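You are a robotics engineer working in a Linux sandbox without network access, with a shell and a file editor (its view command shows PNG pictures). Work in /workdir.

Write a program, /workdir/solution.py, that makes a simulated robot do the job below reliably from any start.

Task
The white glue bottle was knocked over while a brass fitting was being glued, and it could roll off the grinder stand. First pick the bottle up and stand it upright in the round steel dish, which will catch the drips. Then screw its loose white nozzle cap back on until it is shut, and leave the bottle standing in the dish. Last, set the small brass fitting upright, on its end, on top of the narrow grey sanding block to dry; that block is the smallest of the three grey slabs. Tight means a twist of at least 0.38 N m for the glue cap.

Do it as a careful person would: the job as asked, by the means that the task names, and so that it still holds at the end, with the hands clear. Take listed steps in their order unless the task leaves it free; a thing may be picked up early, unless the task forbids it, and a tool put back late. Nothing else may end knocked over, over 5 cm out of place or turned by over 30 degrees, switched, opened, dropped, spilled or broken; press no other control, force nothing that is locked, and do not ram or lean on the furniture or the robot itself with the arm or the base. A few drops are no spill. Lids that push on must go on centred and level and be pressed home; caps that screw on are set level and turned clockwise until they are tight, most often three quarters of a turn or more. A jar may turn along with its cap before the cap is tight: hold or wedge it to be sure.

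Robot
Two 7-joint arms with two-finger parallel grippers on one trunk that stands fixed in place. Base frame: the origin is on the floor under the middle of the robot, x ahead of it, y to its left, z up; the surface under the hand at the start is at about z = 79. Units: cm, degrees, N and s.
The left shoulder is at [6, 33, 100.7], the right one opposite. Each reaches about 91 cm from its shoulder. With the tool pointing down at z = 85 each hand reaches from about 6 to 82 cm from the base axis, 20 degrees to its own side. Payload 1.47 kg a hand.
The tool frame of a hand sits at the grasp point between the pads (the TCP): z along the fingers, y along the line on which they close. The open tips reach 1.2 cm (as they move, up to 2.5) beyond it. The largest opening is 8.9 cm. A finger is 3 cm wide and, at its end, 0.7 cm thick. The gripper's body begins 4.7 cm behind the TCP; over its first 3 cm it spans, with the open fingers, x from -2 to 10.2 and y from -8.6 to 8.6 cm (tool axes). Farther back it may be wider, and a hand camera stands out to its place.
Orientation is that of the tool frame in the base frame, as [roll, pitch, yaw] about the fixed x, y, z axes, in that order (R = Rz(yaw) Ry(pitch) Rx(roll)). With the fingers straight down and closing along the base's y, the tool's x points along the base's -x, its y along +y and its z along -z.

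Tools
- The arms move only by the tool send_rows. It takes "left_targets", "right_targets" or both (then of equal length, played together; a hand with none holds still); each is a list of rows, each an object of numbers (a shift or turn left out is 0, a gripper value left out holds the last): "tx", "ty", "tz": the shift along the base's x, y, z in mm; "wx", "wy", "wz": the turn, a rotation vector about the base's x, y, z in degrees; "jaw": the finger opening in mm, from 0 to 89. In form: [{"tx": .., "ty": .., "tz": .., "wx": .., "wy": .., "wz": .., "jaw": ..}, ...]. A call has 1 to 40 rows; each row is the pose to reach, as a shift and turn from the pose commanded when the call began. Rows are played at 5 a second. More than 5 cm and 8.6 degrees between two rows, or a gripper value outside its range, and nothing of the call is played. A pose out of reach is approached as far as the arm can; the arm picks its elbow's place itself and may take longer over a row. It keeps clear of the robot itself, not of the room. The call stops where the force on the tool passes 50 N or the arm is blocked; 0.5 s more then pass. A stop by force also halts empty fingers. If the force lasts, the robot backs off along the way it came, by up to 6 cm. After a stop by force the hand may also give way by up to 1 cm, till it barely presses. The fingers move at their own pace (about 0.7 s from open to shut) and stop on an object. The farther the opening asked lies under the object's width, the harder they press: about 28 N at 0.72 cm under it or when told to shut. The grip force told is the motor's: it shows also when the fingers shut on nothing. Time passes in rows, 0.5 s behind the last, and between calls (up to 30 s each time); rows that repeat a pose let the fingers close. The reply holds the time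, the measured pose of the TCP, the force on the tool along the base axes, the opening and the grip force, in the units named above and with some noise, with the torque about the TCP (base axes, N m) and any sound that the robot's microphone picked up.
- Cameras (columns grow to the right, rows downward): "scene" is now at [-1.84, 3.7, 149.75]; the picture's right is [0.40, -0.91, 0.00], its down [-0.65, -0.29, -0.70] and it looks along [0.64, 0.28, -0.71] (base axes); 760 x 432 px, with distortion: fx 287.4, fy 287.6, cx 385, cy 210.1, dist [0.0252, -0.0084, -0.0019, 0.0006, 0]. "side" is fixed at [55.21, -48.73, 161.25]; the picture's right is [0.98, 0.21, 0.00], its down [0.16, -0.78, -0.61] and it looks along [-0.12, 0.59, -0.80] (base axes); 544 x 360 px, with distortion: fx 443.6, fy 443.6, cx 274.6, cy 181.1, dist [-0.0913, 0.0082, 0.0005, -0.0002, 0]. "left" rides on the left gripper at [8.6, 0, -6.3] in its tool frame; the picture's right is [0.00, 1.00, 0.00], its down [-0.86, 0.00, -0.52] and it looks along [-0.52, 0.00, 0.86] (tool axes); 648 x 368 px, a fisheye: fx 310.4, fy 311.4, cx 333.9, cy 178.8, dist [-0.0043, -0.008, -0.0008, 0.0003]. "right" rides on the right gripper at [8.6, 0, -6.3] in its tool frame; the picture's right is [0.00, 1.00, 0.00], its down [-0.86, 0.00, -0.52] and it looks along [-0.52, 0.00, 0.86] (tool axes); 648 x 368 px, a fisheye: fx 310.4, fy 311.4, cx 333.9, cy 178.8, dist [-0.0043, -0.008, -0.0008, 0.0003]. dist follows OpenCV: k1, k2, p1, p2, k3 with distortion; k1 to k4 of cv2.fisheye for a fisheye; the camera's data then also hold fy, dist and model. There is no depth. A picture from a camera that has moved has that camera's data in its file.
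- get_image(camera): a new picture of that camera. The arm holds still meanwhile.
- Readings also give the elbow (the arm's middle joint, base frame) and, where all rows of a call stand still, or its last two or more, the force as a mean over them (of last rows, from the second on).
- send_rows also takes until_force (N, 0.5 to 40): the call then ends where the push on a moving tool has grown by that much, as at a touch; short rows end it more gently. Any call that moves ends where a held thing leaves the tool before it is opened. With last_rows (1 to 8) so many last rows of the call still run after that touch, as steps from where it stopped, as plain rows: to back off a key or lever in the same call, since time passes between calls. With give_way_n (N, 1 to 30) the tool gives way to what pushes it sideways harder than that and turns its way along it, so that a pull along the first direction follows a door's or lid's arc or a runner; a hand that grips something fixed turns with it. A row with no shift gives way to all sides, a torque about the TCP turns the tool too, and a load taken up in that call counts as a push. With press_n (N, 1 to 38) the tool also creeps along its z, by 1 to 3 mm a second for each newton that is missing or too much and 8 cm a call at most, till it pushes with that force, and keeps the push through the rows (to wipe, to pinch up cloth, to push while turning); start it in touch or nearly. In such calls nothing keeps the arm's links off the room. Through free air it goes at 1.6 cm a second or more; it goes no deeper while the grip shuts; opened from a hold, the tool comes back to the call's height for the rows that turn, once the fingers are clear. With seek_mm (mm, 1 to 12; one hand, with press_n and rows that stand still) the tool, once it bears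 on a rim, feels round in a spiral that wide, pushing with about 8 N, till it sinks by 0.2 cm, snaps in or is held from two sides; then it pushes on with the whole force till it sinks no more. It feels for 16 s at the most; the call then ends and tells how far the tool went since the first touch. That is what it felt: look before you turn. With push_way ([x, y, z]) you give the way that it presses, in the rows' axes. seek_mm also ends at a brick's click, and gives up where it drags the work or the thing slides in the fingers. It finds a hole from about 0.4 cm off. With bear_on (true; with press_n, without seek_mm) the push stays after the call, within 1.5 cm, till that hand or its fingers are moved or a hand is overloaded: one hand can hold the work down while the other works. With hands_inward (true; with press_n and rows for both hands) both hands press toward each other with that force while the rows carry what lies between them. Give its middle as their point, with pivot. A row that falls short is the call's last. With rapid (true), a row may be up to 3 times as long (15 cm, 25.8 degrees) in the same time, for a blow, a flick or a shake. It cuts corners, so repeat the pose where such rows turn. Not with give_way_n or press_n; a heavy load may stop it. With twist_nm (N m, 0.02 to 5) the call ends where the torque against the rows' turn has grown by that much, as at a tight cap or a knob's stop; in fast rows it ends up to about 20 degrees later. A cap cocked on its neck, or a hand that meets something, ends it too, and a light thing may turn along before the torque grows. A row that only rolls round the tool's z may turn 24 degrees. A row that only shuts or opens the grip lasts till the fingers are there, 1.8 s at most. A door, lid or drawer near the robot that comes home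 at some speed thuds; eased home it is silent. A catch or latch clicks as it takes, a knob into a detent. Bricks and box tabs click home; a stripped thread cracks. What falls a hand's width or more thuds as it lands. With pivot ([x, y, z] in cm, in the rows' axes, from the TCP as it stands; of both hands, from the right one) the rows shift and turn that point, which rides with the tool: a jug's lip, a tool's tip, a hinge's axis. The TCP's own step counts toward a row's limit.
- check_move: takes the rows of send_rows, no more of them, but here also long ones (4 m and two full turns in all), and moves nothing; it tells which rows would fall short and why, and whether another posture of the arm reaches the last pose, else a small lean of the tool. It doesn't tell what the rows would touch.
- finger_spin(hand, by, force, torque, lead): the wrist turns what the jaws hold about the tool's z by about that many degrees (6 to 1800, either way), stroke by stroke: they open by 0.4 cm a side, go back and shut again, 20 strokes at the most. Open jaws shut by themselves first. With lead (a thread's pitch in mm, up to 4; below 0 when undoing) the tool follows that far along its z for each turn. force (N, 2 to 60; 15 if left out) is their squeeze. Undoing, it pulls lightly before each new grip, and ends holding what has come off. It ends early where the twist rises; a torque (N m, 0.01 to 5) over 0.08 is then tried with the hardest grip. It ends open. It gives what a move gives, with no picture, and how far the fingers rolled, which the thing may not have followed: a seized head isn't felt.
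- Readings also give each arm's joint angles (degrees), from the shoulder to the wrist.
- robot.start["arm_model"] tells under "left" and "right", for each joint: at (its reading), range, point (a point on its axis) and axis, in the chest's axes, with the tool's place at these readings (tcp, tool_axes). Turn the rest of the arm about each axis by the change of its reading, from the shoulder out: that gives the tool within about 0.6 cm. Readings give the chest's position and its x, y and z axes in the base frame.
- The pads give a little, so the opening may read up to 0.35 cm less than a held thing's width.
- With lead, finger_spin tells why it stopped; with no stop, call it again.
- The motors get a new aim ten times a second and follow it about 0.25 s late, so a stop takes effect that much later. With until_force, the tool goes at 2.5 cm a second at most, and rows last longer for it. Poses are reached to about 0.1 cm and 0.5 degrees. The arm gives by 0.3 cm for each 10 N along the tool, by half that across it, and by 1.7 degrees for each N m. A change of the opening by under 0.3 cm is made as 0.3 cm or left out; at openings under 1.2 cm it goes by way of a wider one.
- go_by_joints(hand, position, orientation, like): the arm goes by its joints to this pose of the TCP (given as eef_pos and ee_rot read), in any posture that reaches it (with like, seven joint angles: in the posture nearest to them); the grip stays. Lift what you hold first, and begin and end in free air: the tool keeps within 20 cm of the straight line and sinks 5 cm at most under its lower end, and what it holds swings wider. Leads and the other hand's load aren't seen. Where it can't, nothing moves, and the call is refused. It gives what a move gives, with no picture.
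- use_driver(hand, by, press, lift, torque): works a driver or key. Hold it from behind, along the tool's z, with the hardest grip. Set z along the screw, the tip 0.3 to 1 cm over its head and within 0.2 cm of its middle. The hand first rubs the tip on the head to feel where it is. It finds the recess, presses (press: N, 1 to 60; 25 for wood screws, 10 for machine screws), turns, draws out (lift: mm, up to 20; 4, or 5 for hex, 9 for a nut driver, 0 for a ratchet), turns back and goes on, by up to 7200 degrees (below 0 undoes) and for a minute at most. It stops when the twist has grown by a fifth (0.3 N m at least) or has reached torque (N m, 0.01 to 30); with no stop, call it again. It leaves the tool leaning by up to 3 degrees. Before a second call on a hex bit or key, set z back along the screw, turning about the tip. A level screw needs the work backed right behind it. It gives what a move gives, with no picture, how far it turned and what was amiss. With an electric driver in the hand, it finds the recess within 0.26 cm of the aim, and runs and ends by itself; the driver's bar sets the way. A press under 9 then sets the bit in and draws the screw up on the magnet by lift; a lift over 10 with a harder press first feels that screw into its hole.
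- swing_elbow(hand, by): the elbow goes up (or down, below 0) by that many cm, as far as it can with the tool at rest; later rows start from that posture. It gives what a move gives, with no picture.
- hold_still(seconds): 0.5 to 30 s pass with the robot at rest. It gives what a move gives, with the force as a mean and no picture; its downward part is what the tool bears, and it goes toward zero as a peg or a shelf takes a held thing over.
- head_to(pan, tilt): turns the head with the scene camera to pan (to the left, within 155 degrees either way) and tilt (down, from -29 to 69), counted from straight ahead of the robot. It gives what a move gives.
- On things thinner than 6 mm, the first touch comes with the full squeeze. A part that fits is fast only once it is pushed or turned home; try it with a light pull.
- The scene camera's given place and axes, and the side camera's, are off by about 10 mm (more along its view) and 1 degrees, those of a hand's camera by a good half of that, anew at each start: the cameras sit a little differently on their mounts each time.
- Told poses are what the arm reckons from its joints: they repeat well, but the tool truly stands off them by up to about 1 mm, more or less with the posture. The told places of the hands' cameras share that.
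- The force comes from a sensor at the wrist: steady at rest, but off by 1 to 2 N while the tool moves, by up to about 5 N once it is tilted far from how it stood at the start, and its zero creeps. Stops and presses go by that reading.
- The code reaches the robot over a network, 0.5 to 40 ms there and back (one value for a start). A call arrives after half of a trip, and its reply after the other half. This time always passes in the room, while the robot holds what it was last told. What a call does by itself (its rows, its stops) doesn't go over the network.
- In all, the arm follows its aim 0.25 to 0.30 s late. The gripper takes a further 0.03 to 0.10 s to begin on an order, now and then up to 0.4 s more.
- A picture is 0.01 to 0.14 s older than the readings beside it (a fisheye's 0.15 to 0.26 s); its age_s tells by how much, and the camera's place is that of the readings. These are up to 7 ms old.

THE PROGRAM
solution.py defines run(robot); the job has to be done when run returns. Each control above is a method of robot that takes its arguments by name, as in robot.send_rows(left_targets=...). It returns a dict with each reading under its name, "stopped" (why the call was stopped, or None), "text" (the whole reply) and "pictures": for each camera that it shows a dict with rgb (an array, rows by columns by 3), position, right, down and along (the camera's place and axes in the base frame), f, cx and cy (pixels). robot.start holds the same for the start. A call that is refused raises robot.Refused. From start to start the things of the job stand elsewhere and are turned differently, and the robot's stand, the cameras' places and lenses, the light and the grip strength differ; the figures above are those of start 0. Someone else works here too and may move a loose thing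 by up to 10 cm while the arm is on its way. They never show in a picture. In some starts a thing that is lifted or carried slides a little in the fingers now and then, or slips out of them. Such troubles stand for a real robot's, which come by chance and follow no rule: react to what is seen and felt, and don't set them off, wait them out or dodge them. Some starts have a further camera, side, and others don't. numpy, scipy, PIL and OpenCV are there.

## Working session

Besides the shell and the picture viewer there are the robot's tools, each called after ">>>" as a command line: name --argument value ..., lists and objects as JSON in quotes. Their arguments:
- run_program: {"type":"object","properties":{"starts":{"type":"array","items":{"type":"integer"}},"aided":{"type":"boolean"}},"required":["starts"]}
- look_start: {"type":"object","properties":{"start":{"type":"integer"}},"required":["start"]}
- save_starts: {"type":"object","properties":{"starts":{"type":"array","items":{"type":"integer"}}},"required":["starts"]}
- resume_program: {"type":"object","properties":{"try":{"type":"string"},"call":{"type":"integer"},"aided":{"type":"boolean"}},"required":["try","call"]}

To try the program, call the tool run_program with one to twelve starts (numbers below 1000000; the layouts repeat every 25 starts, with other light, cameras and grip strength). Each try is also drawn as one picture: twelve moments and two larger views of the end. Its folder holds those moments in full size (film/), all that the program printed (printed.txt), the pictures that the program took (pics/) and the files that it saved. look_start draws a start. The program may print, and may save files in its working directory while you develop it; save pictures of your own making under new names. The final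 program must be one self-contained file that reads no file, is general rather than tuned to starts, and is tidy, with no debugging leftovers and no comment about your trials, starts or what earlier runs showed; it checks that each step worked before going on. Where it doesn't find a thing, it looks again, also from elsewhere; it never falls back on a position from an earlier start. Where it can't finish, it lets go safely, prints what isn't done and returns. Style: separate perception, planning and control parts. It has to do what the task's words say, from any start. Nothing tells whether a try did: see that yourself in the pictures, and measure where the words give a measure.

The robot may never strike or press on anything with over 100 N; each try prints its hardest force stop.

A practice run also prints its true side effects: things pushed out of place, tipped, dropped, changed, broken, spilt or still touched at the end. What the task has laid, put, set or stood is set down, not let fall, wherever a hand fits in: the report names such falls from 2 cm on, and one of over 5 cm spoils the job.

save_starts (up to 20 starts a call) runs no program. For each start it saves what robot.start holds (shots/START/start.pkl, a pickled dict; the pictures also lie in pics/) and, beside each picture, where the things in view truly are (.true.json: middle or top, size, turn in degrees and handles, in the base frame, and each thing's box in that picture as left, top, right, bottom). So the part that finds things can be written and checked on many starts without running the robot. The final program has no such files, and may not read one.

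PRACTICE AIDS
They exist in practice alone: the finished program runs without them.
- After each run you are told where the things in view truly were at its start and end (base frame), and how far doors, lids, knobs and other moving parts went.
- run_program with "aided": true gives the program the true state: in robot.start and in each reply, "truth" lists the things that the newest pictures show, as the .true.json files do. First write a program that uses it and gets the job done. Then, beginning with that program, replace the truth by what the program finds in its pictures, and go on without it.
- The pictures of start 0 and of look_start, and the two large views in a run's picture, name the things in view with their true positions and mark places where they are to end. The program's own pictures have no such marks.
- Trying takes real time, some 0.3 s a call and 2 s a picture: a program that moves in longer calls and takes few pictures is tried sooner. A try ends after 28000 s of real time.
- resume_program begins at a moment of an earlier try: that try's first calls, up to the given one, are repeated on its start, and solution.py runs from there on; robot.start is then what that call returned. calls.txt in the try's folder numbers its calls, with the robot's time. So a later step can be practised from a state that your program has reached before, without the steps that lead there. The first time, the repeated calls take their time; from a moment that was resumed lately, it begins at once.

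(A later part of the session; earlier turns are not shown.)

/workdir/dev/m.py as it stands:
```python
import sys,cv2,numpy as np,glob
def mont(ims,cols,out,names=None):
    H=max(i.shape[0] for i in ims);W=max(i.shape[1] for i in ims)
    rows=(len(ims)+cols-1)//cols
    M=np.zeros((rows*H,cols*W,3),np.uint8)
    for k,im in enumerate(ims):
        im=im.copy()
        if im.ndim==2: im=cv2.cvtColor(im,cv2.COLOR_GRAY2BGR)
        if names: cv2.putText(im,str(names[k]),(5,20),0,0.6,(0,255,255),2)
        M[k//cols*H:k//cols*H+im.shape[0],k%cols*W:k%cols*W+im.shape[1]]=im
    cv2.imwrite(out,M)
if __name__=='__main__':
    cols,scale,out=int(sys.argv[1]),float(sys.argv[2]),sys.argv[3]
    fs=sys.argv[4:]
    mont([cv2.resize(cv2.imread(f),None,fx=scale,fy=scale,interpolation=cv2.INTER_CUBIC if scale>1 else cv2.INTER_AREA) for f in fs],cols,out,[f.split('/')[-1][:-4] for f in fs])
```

```bash
cd /workdir; find . -maxdepth 2 -type d -name '*start46903*' -o -maxdepth 2 -type d -name '*start68107*' -o -maxdepth 2 -type d -name '*start230104*'
```

```text
./runs/036_start230104
./runs/039_start46903
./runs/039_start68107
```

```bash
cd /workdir; for r in 039_start46903 039_start68107; do echo == $r; ls runs/$r; cat runs/$r/printed.txt; ls runs/$r/pics | tr '\n' ' '; echo; ls runs/$r/film | tr '\n' ' '; echo; done
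```

```text
== 039_start46903
calls.txt
film
film.png
pics
printed.txt
solution.py
done: stand the glue bottle in the dish
cap tightened to 0.54 N m
done: screw the cap on
setback: the brass fitting is not in the left hand
done: stand the brass fitting on the block
000_left.json 000_left.png 000_right.json 000_right.png 000_scene.json 000_scene.png 000_side.json 000_side.png 013_left.json 013_left.png 016_left.json 016_left.png 020_left.json 020_left.png 023_left.json 023_left.png 027_left.json 027_left.png 030_left.json 030_left.png 034_left.json 034_left.png 037_left.json 037_left.png 041_left.json 041_left.png 045_left.json 045_left.png 057_right.json 057_right.png 061_right.json 061_right.png 064_right.json 064_right.png 068_right.json 068_right.png 071_right.json 071_right.png 074_right.json 074_right.png 078_right.json 078_right.png 081_right.json 081_right.png 085_right.json 085_right.png 090_right.json 090_right.png 098_right.json 098_right.png 103_right.json 103_right.png 119_left.json 119_left.png 122_right.json 122_right.png 139_right.json 139_right.png 141_right.json 141_right.png 151_left.json 151_left.png 156_left.json 156_left.png 170_right.json 170_right.png 174_right.json 174_right.png 178_left.json 178_left.png 217_left.json 217_left.png 219_left.json 219_left.png 231_left.json 231_left.png 235_left.json 235_left.png 252_left.json 252_left.png 255_left.json 255_left.png 258_left.json 258_left.png 261_left.json 261_left.png 264_left.json 264_left.png 267_left.json 267_left.png 270_left.json 270_left.png 273_left.json 273_left.png 277_left.json 277_left.png 281_left.json 281_left.png 289_right.json 289_right.png 292_right.json 292_right.png 296_right.json 296_right.png 299_right.json 299_right.png 302_right.json 302_right.png 305_right.json 305_right.png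 308_right.json 308_right.png 311_right.json 311_right.png 314_right.json 314_right.png 318_right.json 318_right.png 329_left.json 329_left.png 333_left.json 333_left.png 342_left.json 342_left.png 350_left.json 350_left.png 
00_0s.png 01_23s.png 02_45s.png 03_69s.png 04_112s.png 05_141s.png 06_166s.png 07_218s.png 08_259s.png 09_348s.png 10_409s.png 11_519s.png 
== 039_start68107
calls.txt
film
film.png
pics
printed.txt
solution.py
done: stand the glue bottle in the dish
cap tightened to 0.57 N m
done: screw the cap on
setback: the brass fitting is not in the left hand
done: stand the brass fitting on the block
000_left.json 000_left.png 000_right.json 000_right.png 000_scene.json 000_scene.png 000_side.json 000_side.png 012_left.json 012_left.png 015_left.json 015_left.png 019_left.json 019_left.png 022_left.json 022_left.png 026_left.json 026_left.png 029_left.json 029_left.png 032_left.json 032_left.png 036_left.json 036_left.png 040_left.json 040_left.png 044_left.json 044_left.png 056_right.json 056_right.png 060_right.json 060_right.png 063_right.json 063_right.png 067_right.json 067_right.png 070_right.json 070_right.png 074_right.json 074_right.png 077_right.json 077_right.png 080_right.json 080_right.png 084_right.json 084_right.png 089_right.json 089_right.png 098_right.json 098_right.png 103_right.json 103_right.png 119_left.json 119_left.png 122_right.json 122_right.png 139_right.json 139_right.png 141_right.json 141_right.png 151_left.json 151_left.png 156_left.json 156_left.png 172_right.json 172_right.png 176_right.json 176_right.png 180_left.json 180_left.png 219_left.json 219_left.png 221_left.json 221_left.png 232_left.json 232_left.png 236_left.json 236_left.png 251_left.json 251_left.png 254_left.json 254_left.png 257_left.json 257_left.png 260_left.json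 260_left.png 263_left.json 263_left.png 266_left.json 266_left.png 269_left.json 269_left.png 273_left.json 273_left.png 276_left.json 276_left.png 280_left.json 280_left.png 288_right.json 288_right.png 292_right.json 292_right.png 295_right.json 295_right.png 298_right.json 298_right.png 301_right.json 301_right.png 304_right.json 304_right.png 307_right.json 307_right.png 310_right.json 310_right.png 313_right.json 313_right.png 318_right.json 318_right.png 328_left.json 328_left.png 332_left.json 332_left.png 339_left.json 339_left.png 347_left.json 347_left.png 354_left.json 354_left.png 357_left.json 357_left.png 361_left.json 361_left.png 374_left.json 374_left.png 381_left.json 381_left.png 
00_0s.png 01_22s.png 02_52s.png 03_68s.png 04_119s.png 05_150s.png 06_199s.png 07_250s.png 08_335s.png 09_393s.png 10_495s.png 11_581s.png 
```

```bash
cd /workdir; cat src/5_job.py
```

```text
# ======================================================================================
# The job: steps that each check their result, and what to do when one fails
# ======================================================================================

class Job:
    ATTEMPTS = 9
    TIGHT, TIGHT_ENOUGH = 0.50, 0.41   # N m: the twist aimed at, and the least that is accepted

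    def __init__(self, robot):
        self.rig = Rig(robot)
        self.scene = Scene()
        self.planner = Planner({hand: Arm(robot.start, hand) for hand in SIDE}, self.scene)
        self.mounts = {}
        self.taken_at = dict.fromkeys(SIDE)   # for a hand that carries something: its stance where it took it
        self.cap_is_tight = False

    # ---- getting about ----

    def note_held_things(self):
        for hand, grip in self.rig.grips.items():
            if grip:
                self.scene.poses[grip.thing] = self.rig.tool(hand) @ grip.pose

    def other_arm(self, hand):
        """The arm that `hand` has to keep clear of."""
        self.note_held_things()
        return self.planner.spheres(self.rig.stance(OTHER[hand]))

    def travel(self, goal):
        """Bring an arm into the planned stance if there is a clear way; tells whether there was."""
        hand, other_arm = goal.hand, self.other_arm(goal.hand)
        low_ways = LOW_WAYS if self.rig.stance(hand).load() in ((CAP,), (FITTING,)) else ()
        for margin, climb in (*low_ways, *itertools.product(MARGINS, [np.inf])):
            now = self.rig.stance(hand)
            there = replace(now, tool=goal.tool, joints=goal.joints)
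            start, end = (self.planner.in_the_open(stance, other_arm, margin) for stance in (now, there))
            corners = self.planner.way(start, end.joints, other_arm, margin, climb)
            if corners is None:
                continue
            hops = [self.planner.at_joints(now, joints)
                    for a, b in zip(corners, corners[1:]) for joints in between(a, b, 25.0)]
            if start is not now:
                self.rig.slide_to(hand, start.tool, step=1.5)
            if all(map(self.rig.take_posture, hops[:-1] + [end])):
                if end is not there:
                    self.rig.slide_to(hand, goal.tool, step=1.5)
                return True
        return False

    def travel_to_any(self, goals):
        for goal in itertools.islice(filter(None, goals), 4):
            if self.travel(goal):
                return goal
        raise NoWay("there is no clear way for the hand")

    def parks(self, hand):
        now = self.rig.stance(hand)
        return np.abs(now.joints - REST_JOINTS).max() < 10 or self.travel(self.planner.at_joints(now, REST_JOINTS))

    def make_room(self, hand):
        """Park the other hand unless it holds something; this one may have to get out of its way first."""
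        other = OTHER[hand]
        if not (self.rig.grips[other] or self.parks(other) or self.parks(hand) and self.parks(other)):
            raise NoWay(f"there is no clear way back for the {other} hand")

    # ---- looking ----

    def look(self, hand):
        picture = self.rig.picture(hand)
        mount = self.mounts.get(hand, np.zeros(6))
        return View(hand, picture, self.rig.tool(hand), self.rig.opening(hand), mount, self.other_arm(hand))

    def survey(self, shift):
        """Look over the bench with both hands, and find the things and the obstacles."""
        views = []
        for hand in SIDE:
            self.make_room(hand)
            self.rig.set_opening(hand, 0)
            tools = survey_poses(hand, shift)
            stances = [Stance(hand, tool, 0, None, self.planner.posture(hand, tool)) for tool in tools]
            own = [self.look(hand) for stance in stances if stance.joints is not None and self.travel(stance)]
            if len(own) < 4:
                raise NoWay(f"the {hand} hand can't get over the bench")
            if hand not in self.mounts:
                self.mounts[hand] = calibrate(own)
            views += own
        self.scene.survey(views)

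    def need(self, *things):
        for thing in things:
            if thing not in self.scene.poses:
                raise Setback(f"the {thing.name} was not found")

    def seek(self, thing, hand, along_with=()):
        """Look for the thing from several sides with this hand's camera; gives the view that showed it."""
        used = []
        for _ in range(3):
            lookouts = self.planner.lookouts(self.rig.stance(hand), (thing, *along_with), self.other_arm(hand), used)
            used.append(self.travel_to_any(lookouts))
            view = self.look(hand)
            if self.scene.find_again(thing, view):
                return view
        raise Setback(f"the {thing.name} is not seen near its last place")

    def check_place_of(self, thing, hand):
        if not self.scene.find_again(thing, self.look(hand)):
            self.seek(thing, hand)

    def measure_grip(self, hand, views):
        """See how the held thing sits in the fingers; it may have slid."""
        grip, tool = self.rig.grips[hand], self.rig.tool(hand)
        pose = best_of(fit_held(grip.thing, tool, grip.pose, views, self.scene.hider(grip.thing)), least=0.4)
        if pose:
            self.rig.grips[hand] = Grip(grip.thing, pose)

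    # ---- taking and setting down ----

    def hover_before(self, grasps, tried):
        """Bring an open hand before the first of the planned grasps to which there is a way; gives that one.
        Grasps that are like those `tried` in vain come last."""
        def times_tried(stance):
            return sum(old.hand == stance.hand and turn_between(old.tool, stance.tool) < 20 for old in tried)

        for _ in grasps[:4]:
            grasp = min(grasps, key=times_tried)
            self.make_room(grasp.hand)
            self.rig.set_opening(grasp.hand, grasp.opening)
            hover = self.planner.onward(grasp, drawn_back(grasp.tool))
            if hover and self.travel(hover):
                return grasp
            tried.append(grasp)
        raise NoWay("there is no clear way to a grip")

    def take(self, thing, plan):
        """Grip the thing in a stance from `plan`. It is looked at from close by,
        and again between the open fingers, since someone may move it. A poor view from close by
        will do once the thing has been seen well from elsewhere. Gives the hand."""
        tried, seen_from_elsewhere = [], False
        for _ in range(5):
            planned_for, grasp = self.scene.poses[thing], self.hover_before(plan(), tried)
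            hand, view = grasp.hand, self.look(grasp.hand)
            seen = self.scene.find_again(thing, view) or seen_from_elsewhere and self.scene.is_still_there(thing, view)
            if not seen:
                self.seek(thing, hand)
                seen_from_elsewhere = True
            elif thing.is_near(planned_for, self.scene.poses[thing]):
                tool = moved_along(grasp.tool, thing, planned_for, self.scene.poses[thing])
                self.rig.slide_to(hand, drawn_back(tool))
                blocked = self.rig.follow(hand, straight(drawn_back(tool), tool, step=0.5), until_force=8)
                if not blocked and self.rig.is_at(hand, tool) and self.scene.is_still_there(thing, self.look(hand)):
                    self.rig.grip(hand, thing, self.scene.poses[thing])
                    return hand
                tried.append(grasp)
                self.rig.slide_to(hand, drawn_back(tool), step=1.0)
                self.check_place_of(thing, hand)
        raise Setback(f"the {thing.name} could not be gripped")

    def pick_up(self, thing, plan):
        hand = self.take(thing, plan)
        self.taken_at[hand] = self.rig.stance(hand)
        self.rig.slide_to(hand, self.rig.tool(hand).shifted(5 * Z), step=0.6)
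        return hand

    def let_go(self, hand):
        """Open the fingers and draw the hand out."""
        self.taken_at[hand] = None
        self.note_held_things()
        self.rig.set_opening(hand, min(FULL_OPENING, self.rig.opening(hand) + 1.2))
        self.rig.follow(hand, straight(self.rig.tool(hand), drawn_back(self.rig.tool(hand)), step=1.0))

    def lower_onto(self, hand, goal):
        """Bring the held thing straight down to the goal until its support bears it."""
        self.rig.slide_to(hand, Pose([*goal.p[:2], self.rig.tool(hand).p[2]], goal.R))
        self.rig.slide_to(hand, goal.shifted(2 * Z), step=0.5, until_force=6)
        if not self.rig.lower_to_touch(hand, 4.0, force=3.5):
            raise Setback(f"the {self.rig.grips[hand].thing.name} met nothing to stand on")

    def set_down(self, hand, support, places, rise, inspect):
        """Set the held thing on the support. `places` lists the places on it; `inspect` takes a last
        look at support and grip while the thing hangs `rise` over its place."""
        thing = self.rig.grips[hand].thing
        for _ in range(4):
            self.make_room(hand)
            placings = self.planner.placings(hand, self.rig.grips[hand], places(self.scene), support)
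            above = (self.planner.onward(stance, stance.tool.shifted(rise * Z)) for _, stance in placings)
            planned = self.travel_to_any(above).tool.shifted(-rise * Z)
            place, origin = planned @ self.rig.grips[hand].pose, places(self.scene)[0][0].p
            inspect()
            grip = self.rig.grips[hand]
            place = set_at(planned @ grip.pose, place.p + places(self.scene)[0][0].p - origin, place.axis)
            goal = grip.tool_for(place)
            stayed = length(self.rig.tool(hand).p - planned.p - rise * Z) < 1
            if stayed and length(goal.p - planned.p) < 1.2 and turn_between(planned, goal) < 6:
                self.lower_onto(hand, goal)
                self.let_go(hand)
                self.scene.poses[thing] = place
                return
        raise Setback(f"the {thing.name} could not be lined up with its place")

    def move_on_table(self, thing, places, choices):
        hand = self.pick_up(thing, lambda: self.planner.carries(thing, places, choices=choices))
        self.set_down(hand, None, lambda _: places, 4.0, lambda: self.measure_grip(hand, [self.look(hand)]))
        self.seek(thing, hand)

    def pick_up_part(self, thing, plan):
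        """Pick up the cap or the fitting. If `plan` has no grip for it as it lies, it is first stood, or else
        laid, on a roomy part of the table. A cap that is set down on the edge of its skirt settles upright."""
        for _ in range(3):
            if plan():
                break
            upright = places_on(thing, table_spots(self.scene, thing), (0, 24) if thing is CAP else (0,))
            if self.planner.carries(thing, upright):
                self.move_on_table(thing, upright, grasp_choices)
            else:
                self.move_on_table(thing, self.planner.handy_places(thing), rough_grasp_choices)
        return self.pick_up(thing, plan)

    # ---- first: the bottle into the dish ----

    def stand_bottle(self):
        self.need(BOTTLE, DISH)
        hand = self.pick_up(BOTTLE, lambda: self.planner.carries(BOTTLE, dish_places(self.scene), DISH))

        def inspect():
            self.rig.set_opening(OTHER[hand], FULL_OPENING)
            views = []
            with suppress(NoWay):
                views.append(self.seek(DISH, OTHER[hand], along_with=(BOTTLE,)))
            self.measure_grip(hand, views + [self.look(hand)])

        self.set_down(hand, DISH, dish_places, 5.0, inspect)
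        self.make_room(hand)
        self.seek(BOTTLE, hand, along_with=(DISH,))
        self.check_place_of(DISH, hand)
        if not self.scene.bottle_stands_in_dish():
            raise Setback("the glue bottle does not stand in the dish")

    # ---- second: the cap onto the bottle ----

    def aim_cap(self, hand, first):
        """Look at the held cap and the neck with the same camera; gives the tool pose that joins them."""
        self.rig.slide_to(hand, first.shifted(LOOK_GAP * Z))
        view = self.look(hand)
        self.measure_grip(hand, [view])
        bottle = best_of([fit_outline(BOTTLE.shape, set_at(self.scene.poses[BOTTLE], self.scene.poses[BOTTLE].p),
                                      [view], (0.3, 0.3, 0.05, 0.3, 0.3, 0), self.scene.hider(BOTTLE))], least=0.3)
        neck = (bottle or self.scene.poses[BOTTLE])(BOTTLE.shape.height * Z)
        grip = self.rig.grips[hand]
        return grip.tool_for(set_at(first @ grip.pose, neck))

    def held_cap(self, hand):
        return self.rig.tool(hand) @ self.rig.grips[hand].pose

    def thread_holds(self, hand, free_force):
        """Pull lightly at the cap, step by step. If it holds, the hand goes back; else the cap has come up with it."""
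        for pull in range(1, 6):
            self.rig.slide_to(hand, self.rig.tool(hand).shifted(0.4 * Z), step=0.1)
            if self.rig.lift_force(hand) < free_force - 2.0:
                self.rig.slide_to(hand, self.rig.tool(hand).shifted((0.15 - 0.4 * pull) * Z), step=0.15)
                return True
        return False

    def start_thread(self, hand, first):
        """Set the cap on the neck and give it a first turn; if the thread doesn't take, try a little aside."""
        offsets = [0.27 * heading(yaw) for yaw in (0, 180, 120, 300, 60, 240)]
        taken = self.taken_at[hand]
        for offset in [np.zeros(3), *offsets, *(1.8 * offset for offset in offsets)]:
            goal = self.aim_cap(hand, first).shifted(offset)
            self.rig.slide_to(hand, goal.shifted(1.3 * Z), step=1.0)
            free_force = self.rig.lift_force(hand)
            self.taken_at[hand] = None   # a cap that may hang in the thread must not be carried off
            if self.rig.lower_to_touch(hand, 2.2, force=5):
                self.rig.turn(hand, self.held_cap(hand).p, STROKE, step=8, press_n=5, twist_nm=0.25)
            if self.thread_holds(hand, free_force):
                return
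            self.taken_at[hand] = taken
        raise Setback("the cap's thread did not take")

    def grip_cap_anew(self, hand, first):
        """Open, turn the wrist back and grip again, centred on the cap. Gives the torque reading at no load."""
        cap = set_at(self.held_cap(hand), [*self.held_cap(hand).p[:2], self.scene.neck().p[2] + 0.15])
        self.rig.set_opening(hand, opening_for(CAP, 1.0))
        self.rig.slide_to(hand, grasp_pose(CAP, cap, CAP_GRIP_HEIGHT, bearing(-first.R[:, 0]), 0))
        no_load = self.rig.twist(hand)
        self.rig.grip(hand, CAP, cap)
        return no_load

    def screw_home(self, hand, first):
        """Run the cap down until it binds, then tighten it in small steps while reading the twist."""
        for _ in range(12):
            self.grip_cap_anew(hand, first)
            if self.rig.turn(hand, self.held_cap(hand).p, STROKE, step=6, twist_nm=0.18):
                break
        else:
            raise Setback("the cap turns without getting tight")
        no_load, greatest = self.grip_cap_anew(hand, first), 0.0
        for _ in range(int(STROKE / 2.5)):
            self.rig.turn(hand, self.held_cap(hand).p, 2.5, step=2.5)
            twist = self.rig.twist(hand) - no_load
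            greatest = max(greatest, twist)
            if twist > self.TIGHT or greatest > max(self.TIGHT_ENOUGH, twist) + 0.05:   # or the fingers slip
                break
        print(f"cap tightened to {greatest:.2f} N m")
        if greatest < self.TIGHT_ENOUGH:
            raise Setback("the cap is not tight")

    def close_bottle(self):
        self.need(CAP)
        turning, holding = self.planner.screwing()
        turner, holder, planned_for = turning.hand, holding.hand, self.scene.poses[BOTTLE]

        def as_planned(stance):
            if length(self.scene.poses[BOTTLE].p - planned_for.p) > 1.5:
                raise Setback("the glue bottle has moved")
            return [replace(stance, tool=moved_along(stance.tool, BOTTLE, planned_for, self.scene.poses[BOTTLE]))]

        threaded = False
        if self.scene.cap_is_on_neck():
            self.take(BOTTLE, lambda: as_planned(holding))
            self.take(CAP, lambda: as_planned(turning))
            threaded = self.thread_holds(turner, self.rig.lift_force(turner))
        else:
            self.pick_up_part(CAP, lambda: self.planner.cap_grasps(turning))
            self.travel_to_any([self.planner.onward(turning, turning.tool.shifted(LOOK_GAP * Z))])
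            self.take(BOTTLE, lambda: as_planned(holding))
        if not threaded:
            self.start_thread(turner, turning.tool)
        self.screw_home(turner, turning.tool)
        self.let_go(turner)
        self.let_go(holder)
        for thing in (BOTTLE, CAP):
            self.check_place_of(thing, turner)
        self.cap_is_tight = self.scene.bottle_stands_in_dish() and self.scene.cap_is_on_neck()
        if not self.cap_is_tight:
            raise Setback("the shut bottle is not seen standing in the dish")

    # ---- last: the fitting onto the block ----

    def stand_fitting(self):
        self.need(FITTING, BLOCK)
        hand = self.pick_up_part(FITTING, lambda: self.planner.carries(FITTING, block_places(self.scene)))

        def inspect():
            view = self.look(hand)
            self.measure_grip(hand, [view])
            if not self.scene.find_again(BLOCK, view):
                self.seek(BLOCK, hand)

        self.set_down(hand, BLOCK, block_places, 4.0, inspect)
        self.check_place_of(FITTING, hand)
        if not self.scene.fitting_stands_on_block():
            raise Setback("the brass fitting does not stand on the block")

    # ---- the whole ----

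    def left_to_do(self):
        steps = ((self.scene.bottle_stands_in_dish(), "stand the glue bottle in the dish", self.stand_bottle),
                 (self.cap_is_tight, "screw the cap on", self.close_bottle),
                 (self.scene.fitting_stands_on_block(), "stand the brass fitting on the block", self.stand_fitting))
        return [(name, step) for done, name, step in steps if not done]

    def put_down(self, hand):
        """Set the held thing back where it was taken, or failing that on whatever is under it."""
        taken = self.taken_at[hand]
        with suppress(Setback):
            if taken:
                self.travel_to_any([self.planner.onward(taken, taken.tool.shifted(4 * Z))])
                return self.lower_onto(hand, taken.tool)
        if self.rig.grips[hand]:
            self.rig.lower_to_touch(hand, self.rig.tool(hand).p[2] - TABLE_Z, force=4)

    def withdraw(self):
        """Let go of everything safely and park both hands; one that carries something goes last."""
        for hand in sorted(SIDE, key=lambda each: (bool(self.taken_at[each]), self.rig.stance(each).load() != (CAP,))):
            try:
                if self.rig.grips[hand]:
                    self.put_down(hand)
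                stance = self.rig.stance(hand)
                if stance.grip or self.planner.hand_clearance(stance, [stance.tool])[0] < 1.5:
                    self.let_go(hand)
                self.taken_at[hand] = None
                self.parks(hand)
            except Setback as setback:
                print(f"while drawing back: {setback}")
        with suppress(Setback):
            for hand in SIDE:
                self.parks(hand)

    def run(self):
        for attempt in range(self.ATTEMPTS):
            try:
                if not attempt:
                    self.clear_the_bench()
                self.survey(shift=np.array([-1.5, 3.0 * (-1) ** attempt, 0]) * min(attempt, 1))
                while self.left_to_do():
                    name, step = self.left_to_do()[0]
                    step()
                    print(f"done: {name}")
            except (Setback, ValueError, cv2.error) as setback:   # the last two: pictures that show too little
                print(f"setback: {setback}")
            self.withdraw()
            if not self.left_to_do():
                return
        print("not done: " + "; ".join(name for name, _ in self.left_to_do()))

    def clear_the_bench(self):
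        """Before anything is known, draw both hands up and toward the trunk."""
        for hand in SIDE:
            tool = self.rig.tool(hand)
            self.rig.slide_to(hand, Pose([min(tool.p[0], 33), tool.p[1], max(tool.p[2], 108)], tool.R))


def run(robot):
    Job(robot).run()
```

```bash
cd /workdir; sed -n '228,252p' runs/039_start46903/calls.txt | cut -c1-260; echo ...; sed -n '228,252p' runs/039_start68107/calls.txt | cut -c1-260; cat src/4_control.py
```

```text
228 376.6 s get_image
229 377.9 s go_by_joints
230 378.9 s hold_still
231 378.9 s get_image
232 380.7 s go_by_joints
233 381.7 s hold_still
234 381.7 s get_image
235 382.7 s go_by_joints
236 383.7 s hold_still
237 383.7 s get_image
238 384.6 s go_by_joints
239 385.6 s hold_still
240 385.6 s get_image
241 387.8 s go_by_joints
242 388.8 s hold_still
243 388.8 s get_image
244 390.7 s go_by_joints
245 392.5 s go_by_joints
246 393.5 s hold_still
247 393.5 s get_image
248 395.4 s go_by_joints
249 397.2 s go_by_joints
250 399.1 s go_by_joints
251 400.4 s send_rows
252 401.6 s go_by_joints
...
228 383.8 s go_by_joints
229 384.8 s hold_still
230 384.9 s get_image
231 386.7 s go_by_joints
232 387.7 s hold_still
233 387.8 s get_image
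234 388.8 s go_by_joints
235 389.8 s hold_still
236 389.8 s get_image
237 391.6 s go_by_joints
238 392.6 s hold_still
239 392.6 s get_image
240 394.8 s go_by_joints
241 395.8 s hold_still
242 395.9 s get_image
243 398.6 s go_by_joints
244 400.4 s go_by_joints
245 401.4 s hold_still
246 401.4 s get_image
247 403.4 s go_by_joints
248 405.2 s go_by_joints
249 407.1 s go_by_joints
250 409.4 s send_rows
251 410.4 s go_by_joints
252 411.5 s go_by_joints
# ======================================================================================
# Control: the robot's calls and readings
# ======================================================================================

class Rig:
    """The robot with its latest readings, and what its hands hold."""

    ROWS_PER_CALL = 26
    SQUEEZE = 1.15

    def __init__(self, robot):
        self.robot, self.readings = robot, dict(robot.start)
        self.grips = dict.fromkeys(SIDE)

    def call(self, control, **arguments):
        """Use a control; gives the reason why it stopped early, or None."""
        try:
            reply = getattr(self.robot, control)(**arguments)
        except self.robot.Refused as refusal:
            raise Setback(f"the robot refused {control}: {refusal}") from refusal
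        self.readings.update(reply)
        return reply.get("stopped")

    def tool(self, hand):
        axes = Rotation.from_euler("xyz", self.readings[f"{hand}_ee_rot"], degrees=True).as_matrix()
        return Pose(self.readings[f"{hand}_eef_pos"], axes)

    def opening(self, hand):
        return self.readings[f"{hand}_width"]

    def stance(self, hand):
        joints = np.array(self.readings[f"{hand}_joint angles"])
        return Stance(hand, self.tool(hand), self.opening(hand), self.grips[hand], joints)

    def picture(self, hand):
        self.call("hold_still", seconds=0.5)
        self.check_grips()
        self.call("get_image", camera=hand)
        return self.readings["pictures"][hand]

    def lift_force(self, hand):
        """The upward force on the tool at rest."""
        self.call("hold_still", seconds=0.6)
        return self.readings.get(f"{hand}_mean force", self.readings[f"{hand}_ft_force"])[2]

    def twist(self, hand):
        """The torque on the tool about the vertical."""
        return self.readings[f"{hand}_moment"][2]

    def check_grips(self):
        for hand, grip in self.grips.items():
            if grip and not 0.3 - self.SQUEEZE < self.opening(hand) - grip.thing.width < 1.4:
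                self.grips[hand] = None
                raise Setback(f"the {grip.thing.name} is not in the {hand} hand")

    def rows(self, hand, tools):
        start = self.tool(hand)
        steps = [np.r_[10 * (tool.p - start.p), rotation_vector(tool.R @ start.R.T)] for tool in tools]
        return {f"{hand}_targets": [dict(zip(("tx", "ty", "tz", "wx", "wy", "wz"), step.tolist())) for step in steps]}

    def follow(self, hand, tools, **options):
        """Send the hand through the tool poses; gives the reason why it stopped early, or None."""
        for first in range(0, len(tools), self.ROWS_PER_CALL):
            if first and not self.is_at(hand, tools[first - 1]):
                return "it fell short"
            stopped = self.call("send_rows", **self.rows(hand, tools[first:first + self.ROWS_PER_CALL]), **options)
            self.check_grips()
            if stopped:
                return stopped
        return None

    def is_at(self, hand, goal):
        tool = self.tool(hand)
        return length(tool.p - goal.p) < 1.0 and turn_between(tool, goal) < 2.0

    def move(self, hand, tools, **options):
        """Like `follow`, for a move that has to get to its end."""
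        stopped = self.follow(hand, tools, **options)
        if stopped or not self.is_at(hand, tools[-1]):
            raise Setback(f"the {hand} hand did not get through its move: {stopped or 'it fell short'}")

    def slide_to(self, hand, goal, step=2.5, **options):
        self.move(hand, straight(self.tool(hand), goal, step), **options)

    def lower_to_touch(self, hand, depth, force):
        """Go down slowly; tells whether something was met within `depth`."""
        tool = self.tool(hand)
        return bool(self.follow(hand, straight(tool, tool.shifted(-depth * Z), step=0.12), until_force=force))

    def turn(self, hand, about, angle, step, **options):
        """Turn clockwise about the vertical through a point; gives the reason for an early stop, or None."""
        tool, count = self.tool(hand), int(np.ceil(abs(angle) / step))
        return self.follow(hand, [tool.turned(-angle * (k + 1) / count * Z, about) for k in range(count)], **options)

    def take_posture(self, stance):
        """Go to a stance nearby by the joints; tells whether the robot agreed to."""
        angles = Rotation.from_matrix(stance.tool.R).as_euler("xyz", degrees=True)
        try:
            stopped = self.call("go_by_joints", hand=stance.hand, position=stance.tool.p.tolist(),
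                                orientation=angles.tolist(), like=stance.joints.tolist())
        except Setback:
            return False
        self.check_grips()
        if stopped:
            raise Setback(f"the {stance.hand} hand did not get through its move: {stopped}")
        return True

    def set_opening(self, hand, opening):
        self.grips[hand] = None
        if abs(self.opening(hand) - opening) > 0.2:
            self.call("send_rows", **{f"{hand}_targets": [{"jaw": 10 * opening}]})

    def grip(self, hand, thing, pose):
        self.set_opening(hand, thing.width - self.SQUEEZE)
        self.grips[hand] = Grip.on(thing, pose, self.tool(hand))
        self.check_grips()
```

```bash
cd /workdir; R=runs/039_start46903/pics; python3 dev/m.py 2 1.0 /tmp/a.png $R/231_left.png $R/235_left.png $R/329_left.png $R/333_left.png $R/342_left.png $R/350_left.png
```

```text
(no output)
```

View /tmp/a.png

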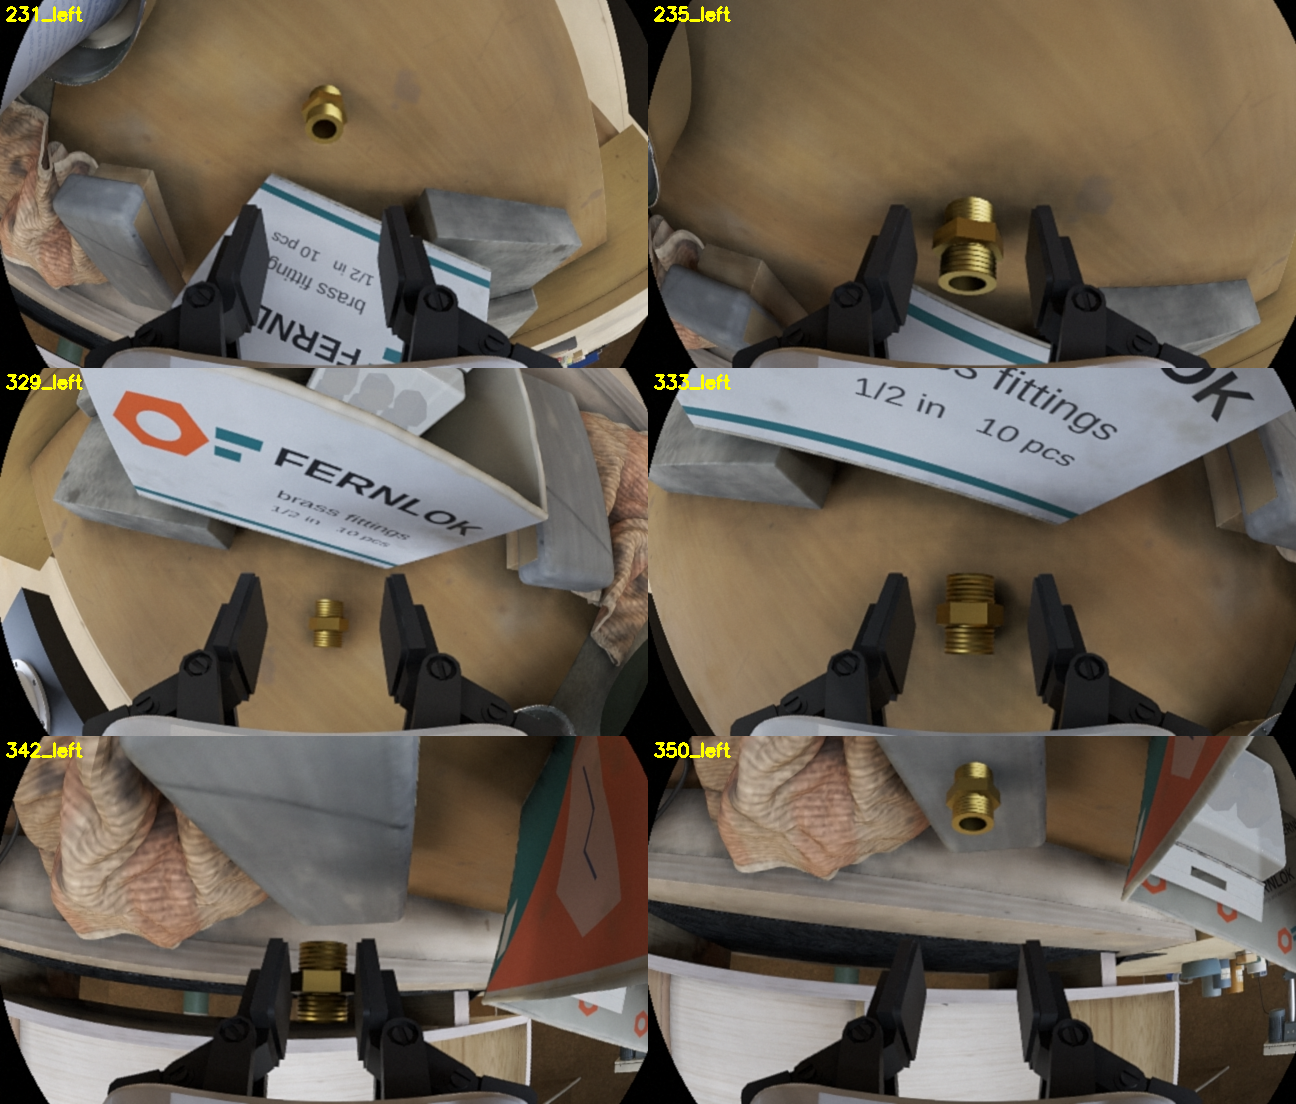

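```bash
cd /workdir; cat > /tmp/z.py <<'E'
import cv2,numpy as np,sys
def crop(f,cx,cy,r=55,s=6):
    im=cv2.imread(f); c=im[max(0,cy-r):cy+r,cx-r:cx+r]
    c=cv2.resize(c,None,fx=s,fy=s,interpolation=cv2.INTER_CUBIC)
    out=np.zeros((2*r*s,2*r*s,3),np.uint8); out[:c.shape[0],:c.shape[1]]=c
    return out
R='runs/039_start46903/pics/'
a=[crop(R+'333_left.png',322,245),crop(R+'342_left.png',324,245)]
cv2.imwrite('/tmp/a.png',np.hstack(a))
E
python3 /tmp/z.py; R=runs/039_start68107/pics; python3 dev/m.py 3 0.66 /tmp/b.png $R/236_left.png $R/328_left.png $R/332_left.png $R/339_left.png $R/347_left.png $R/354_left.png $R/357_left.png $R/361_left.png $R/374_left.png $R/381_left.png $R/219_left.png $R/221_left.png
```

```text
(no output)
```

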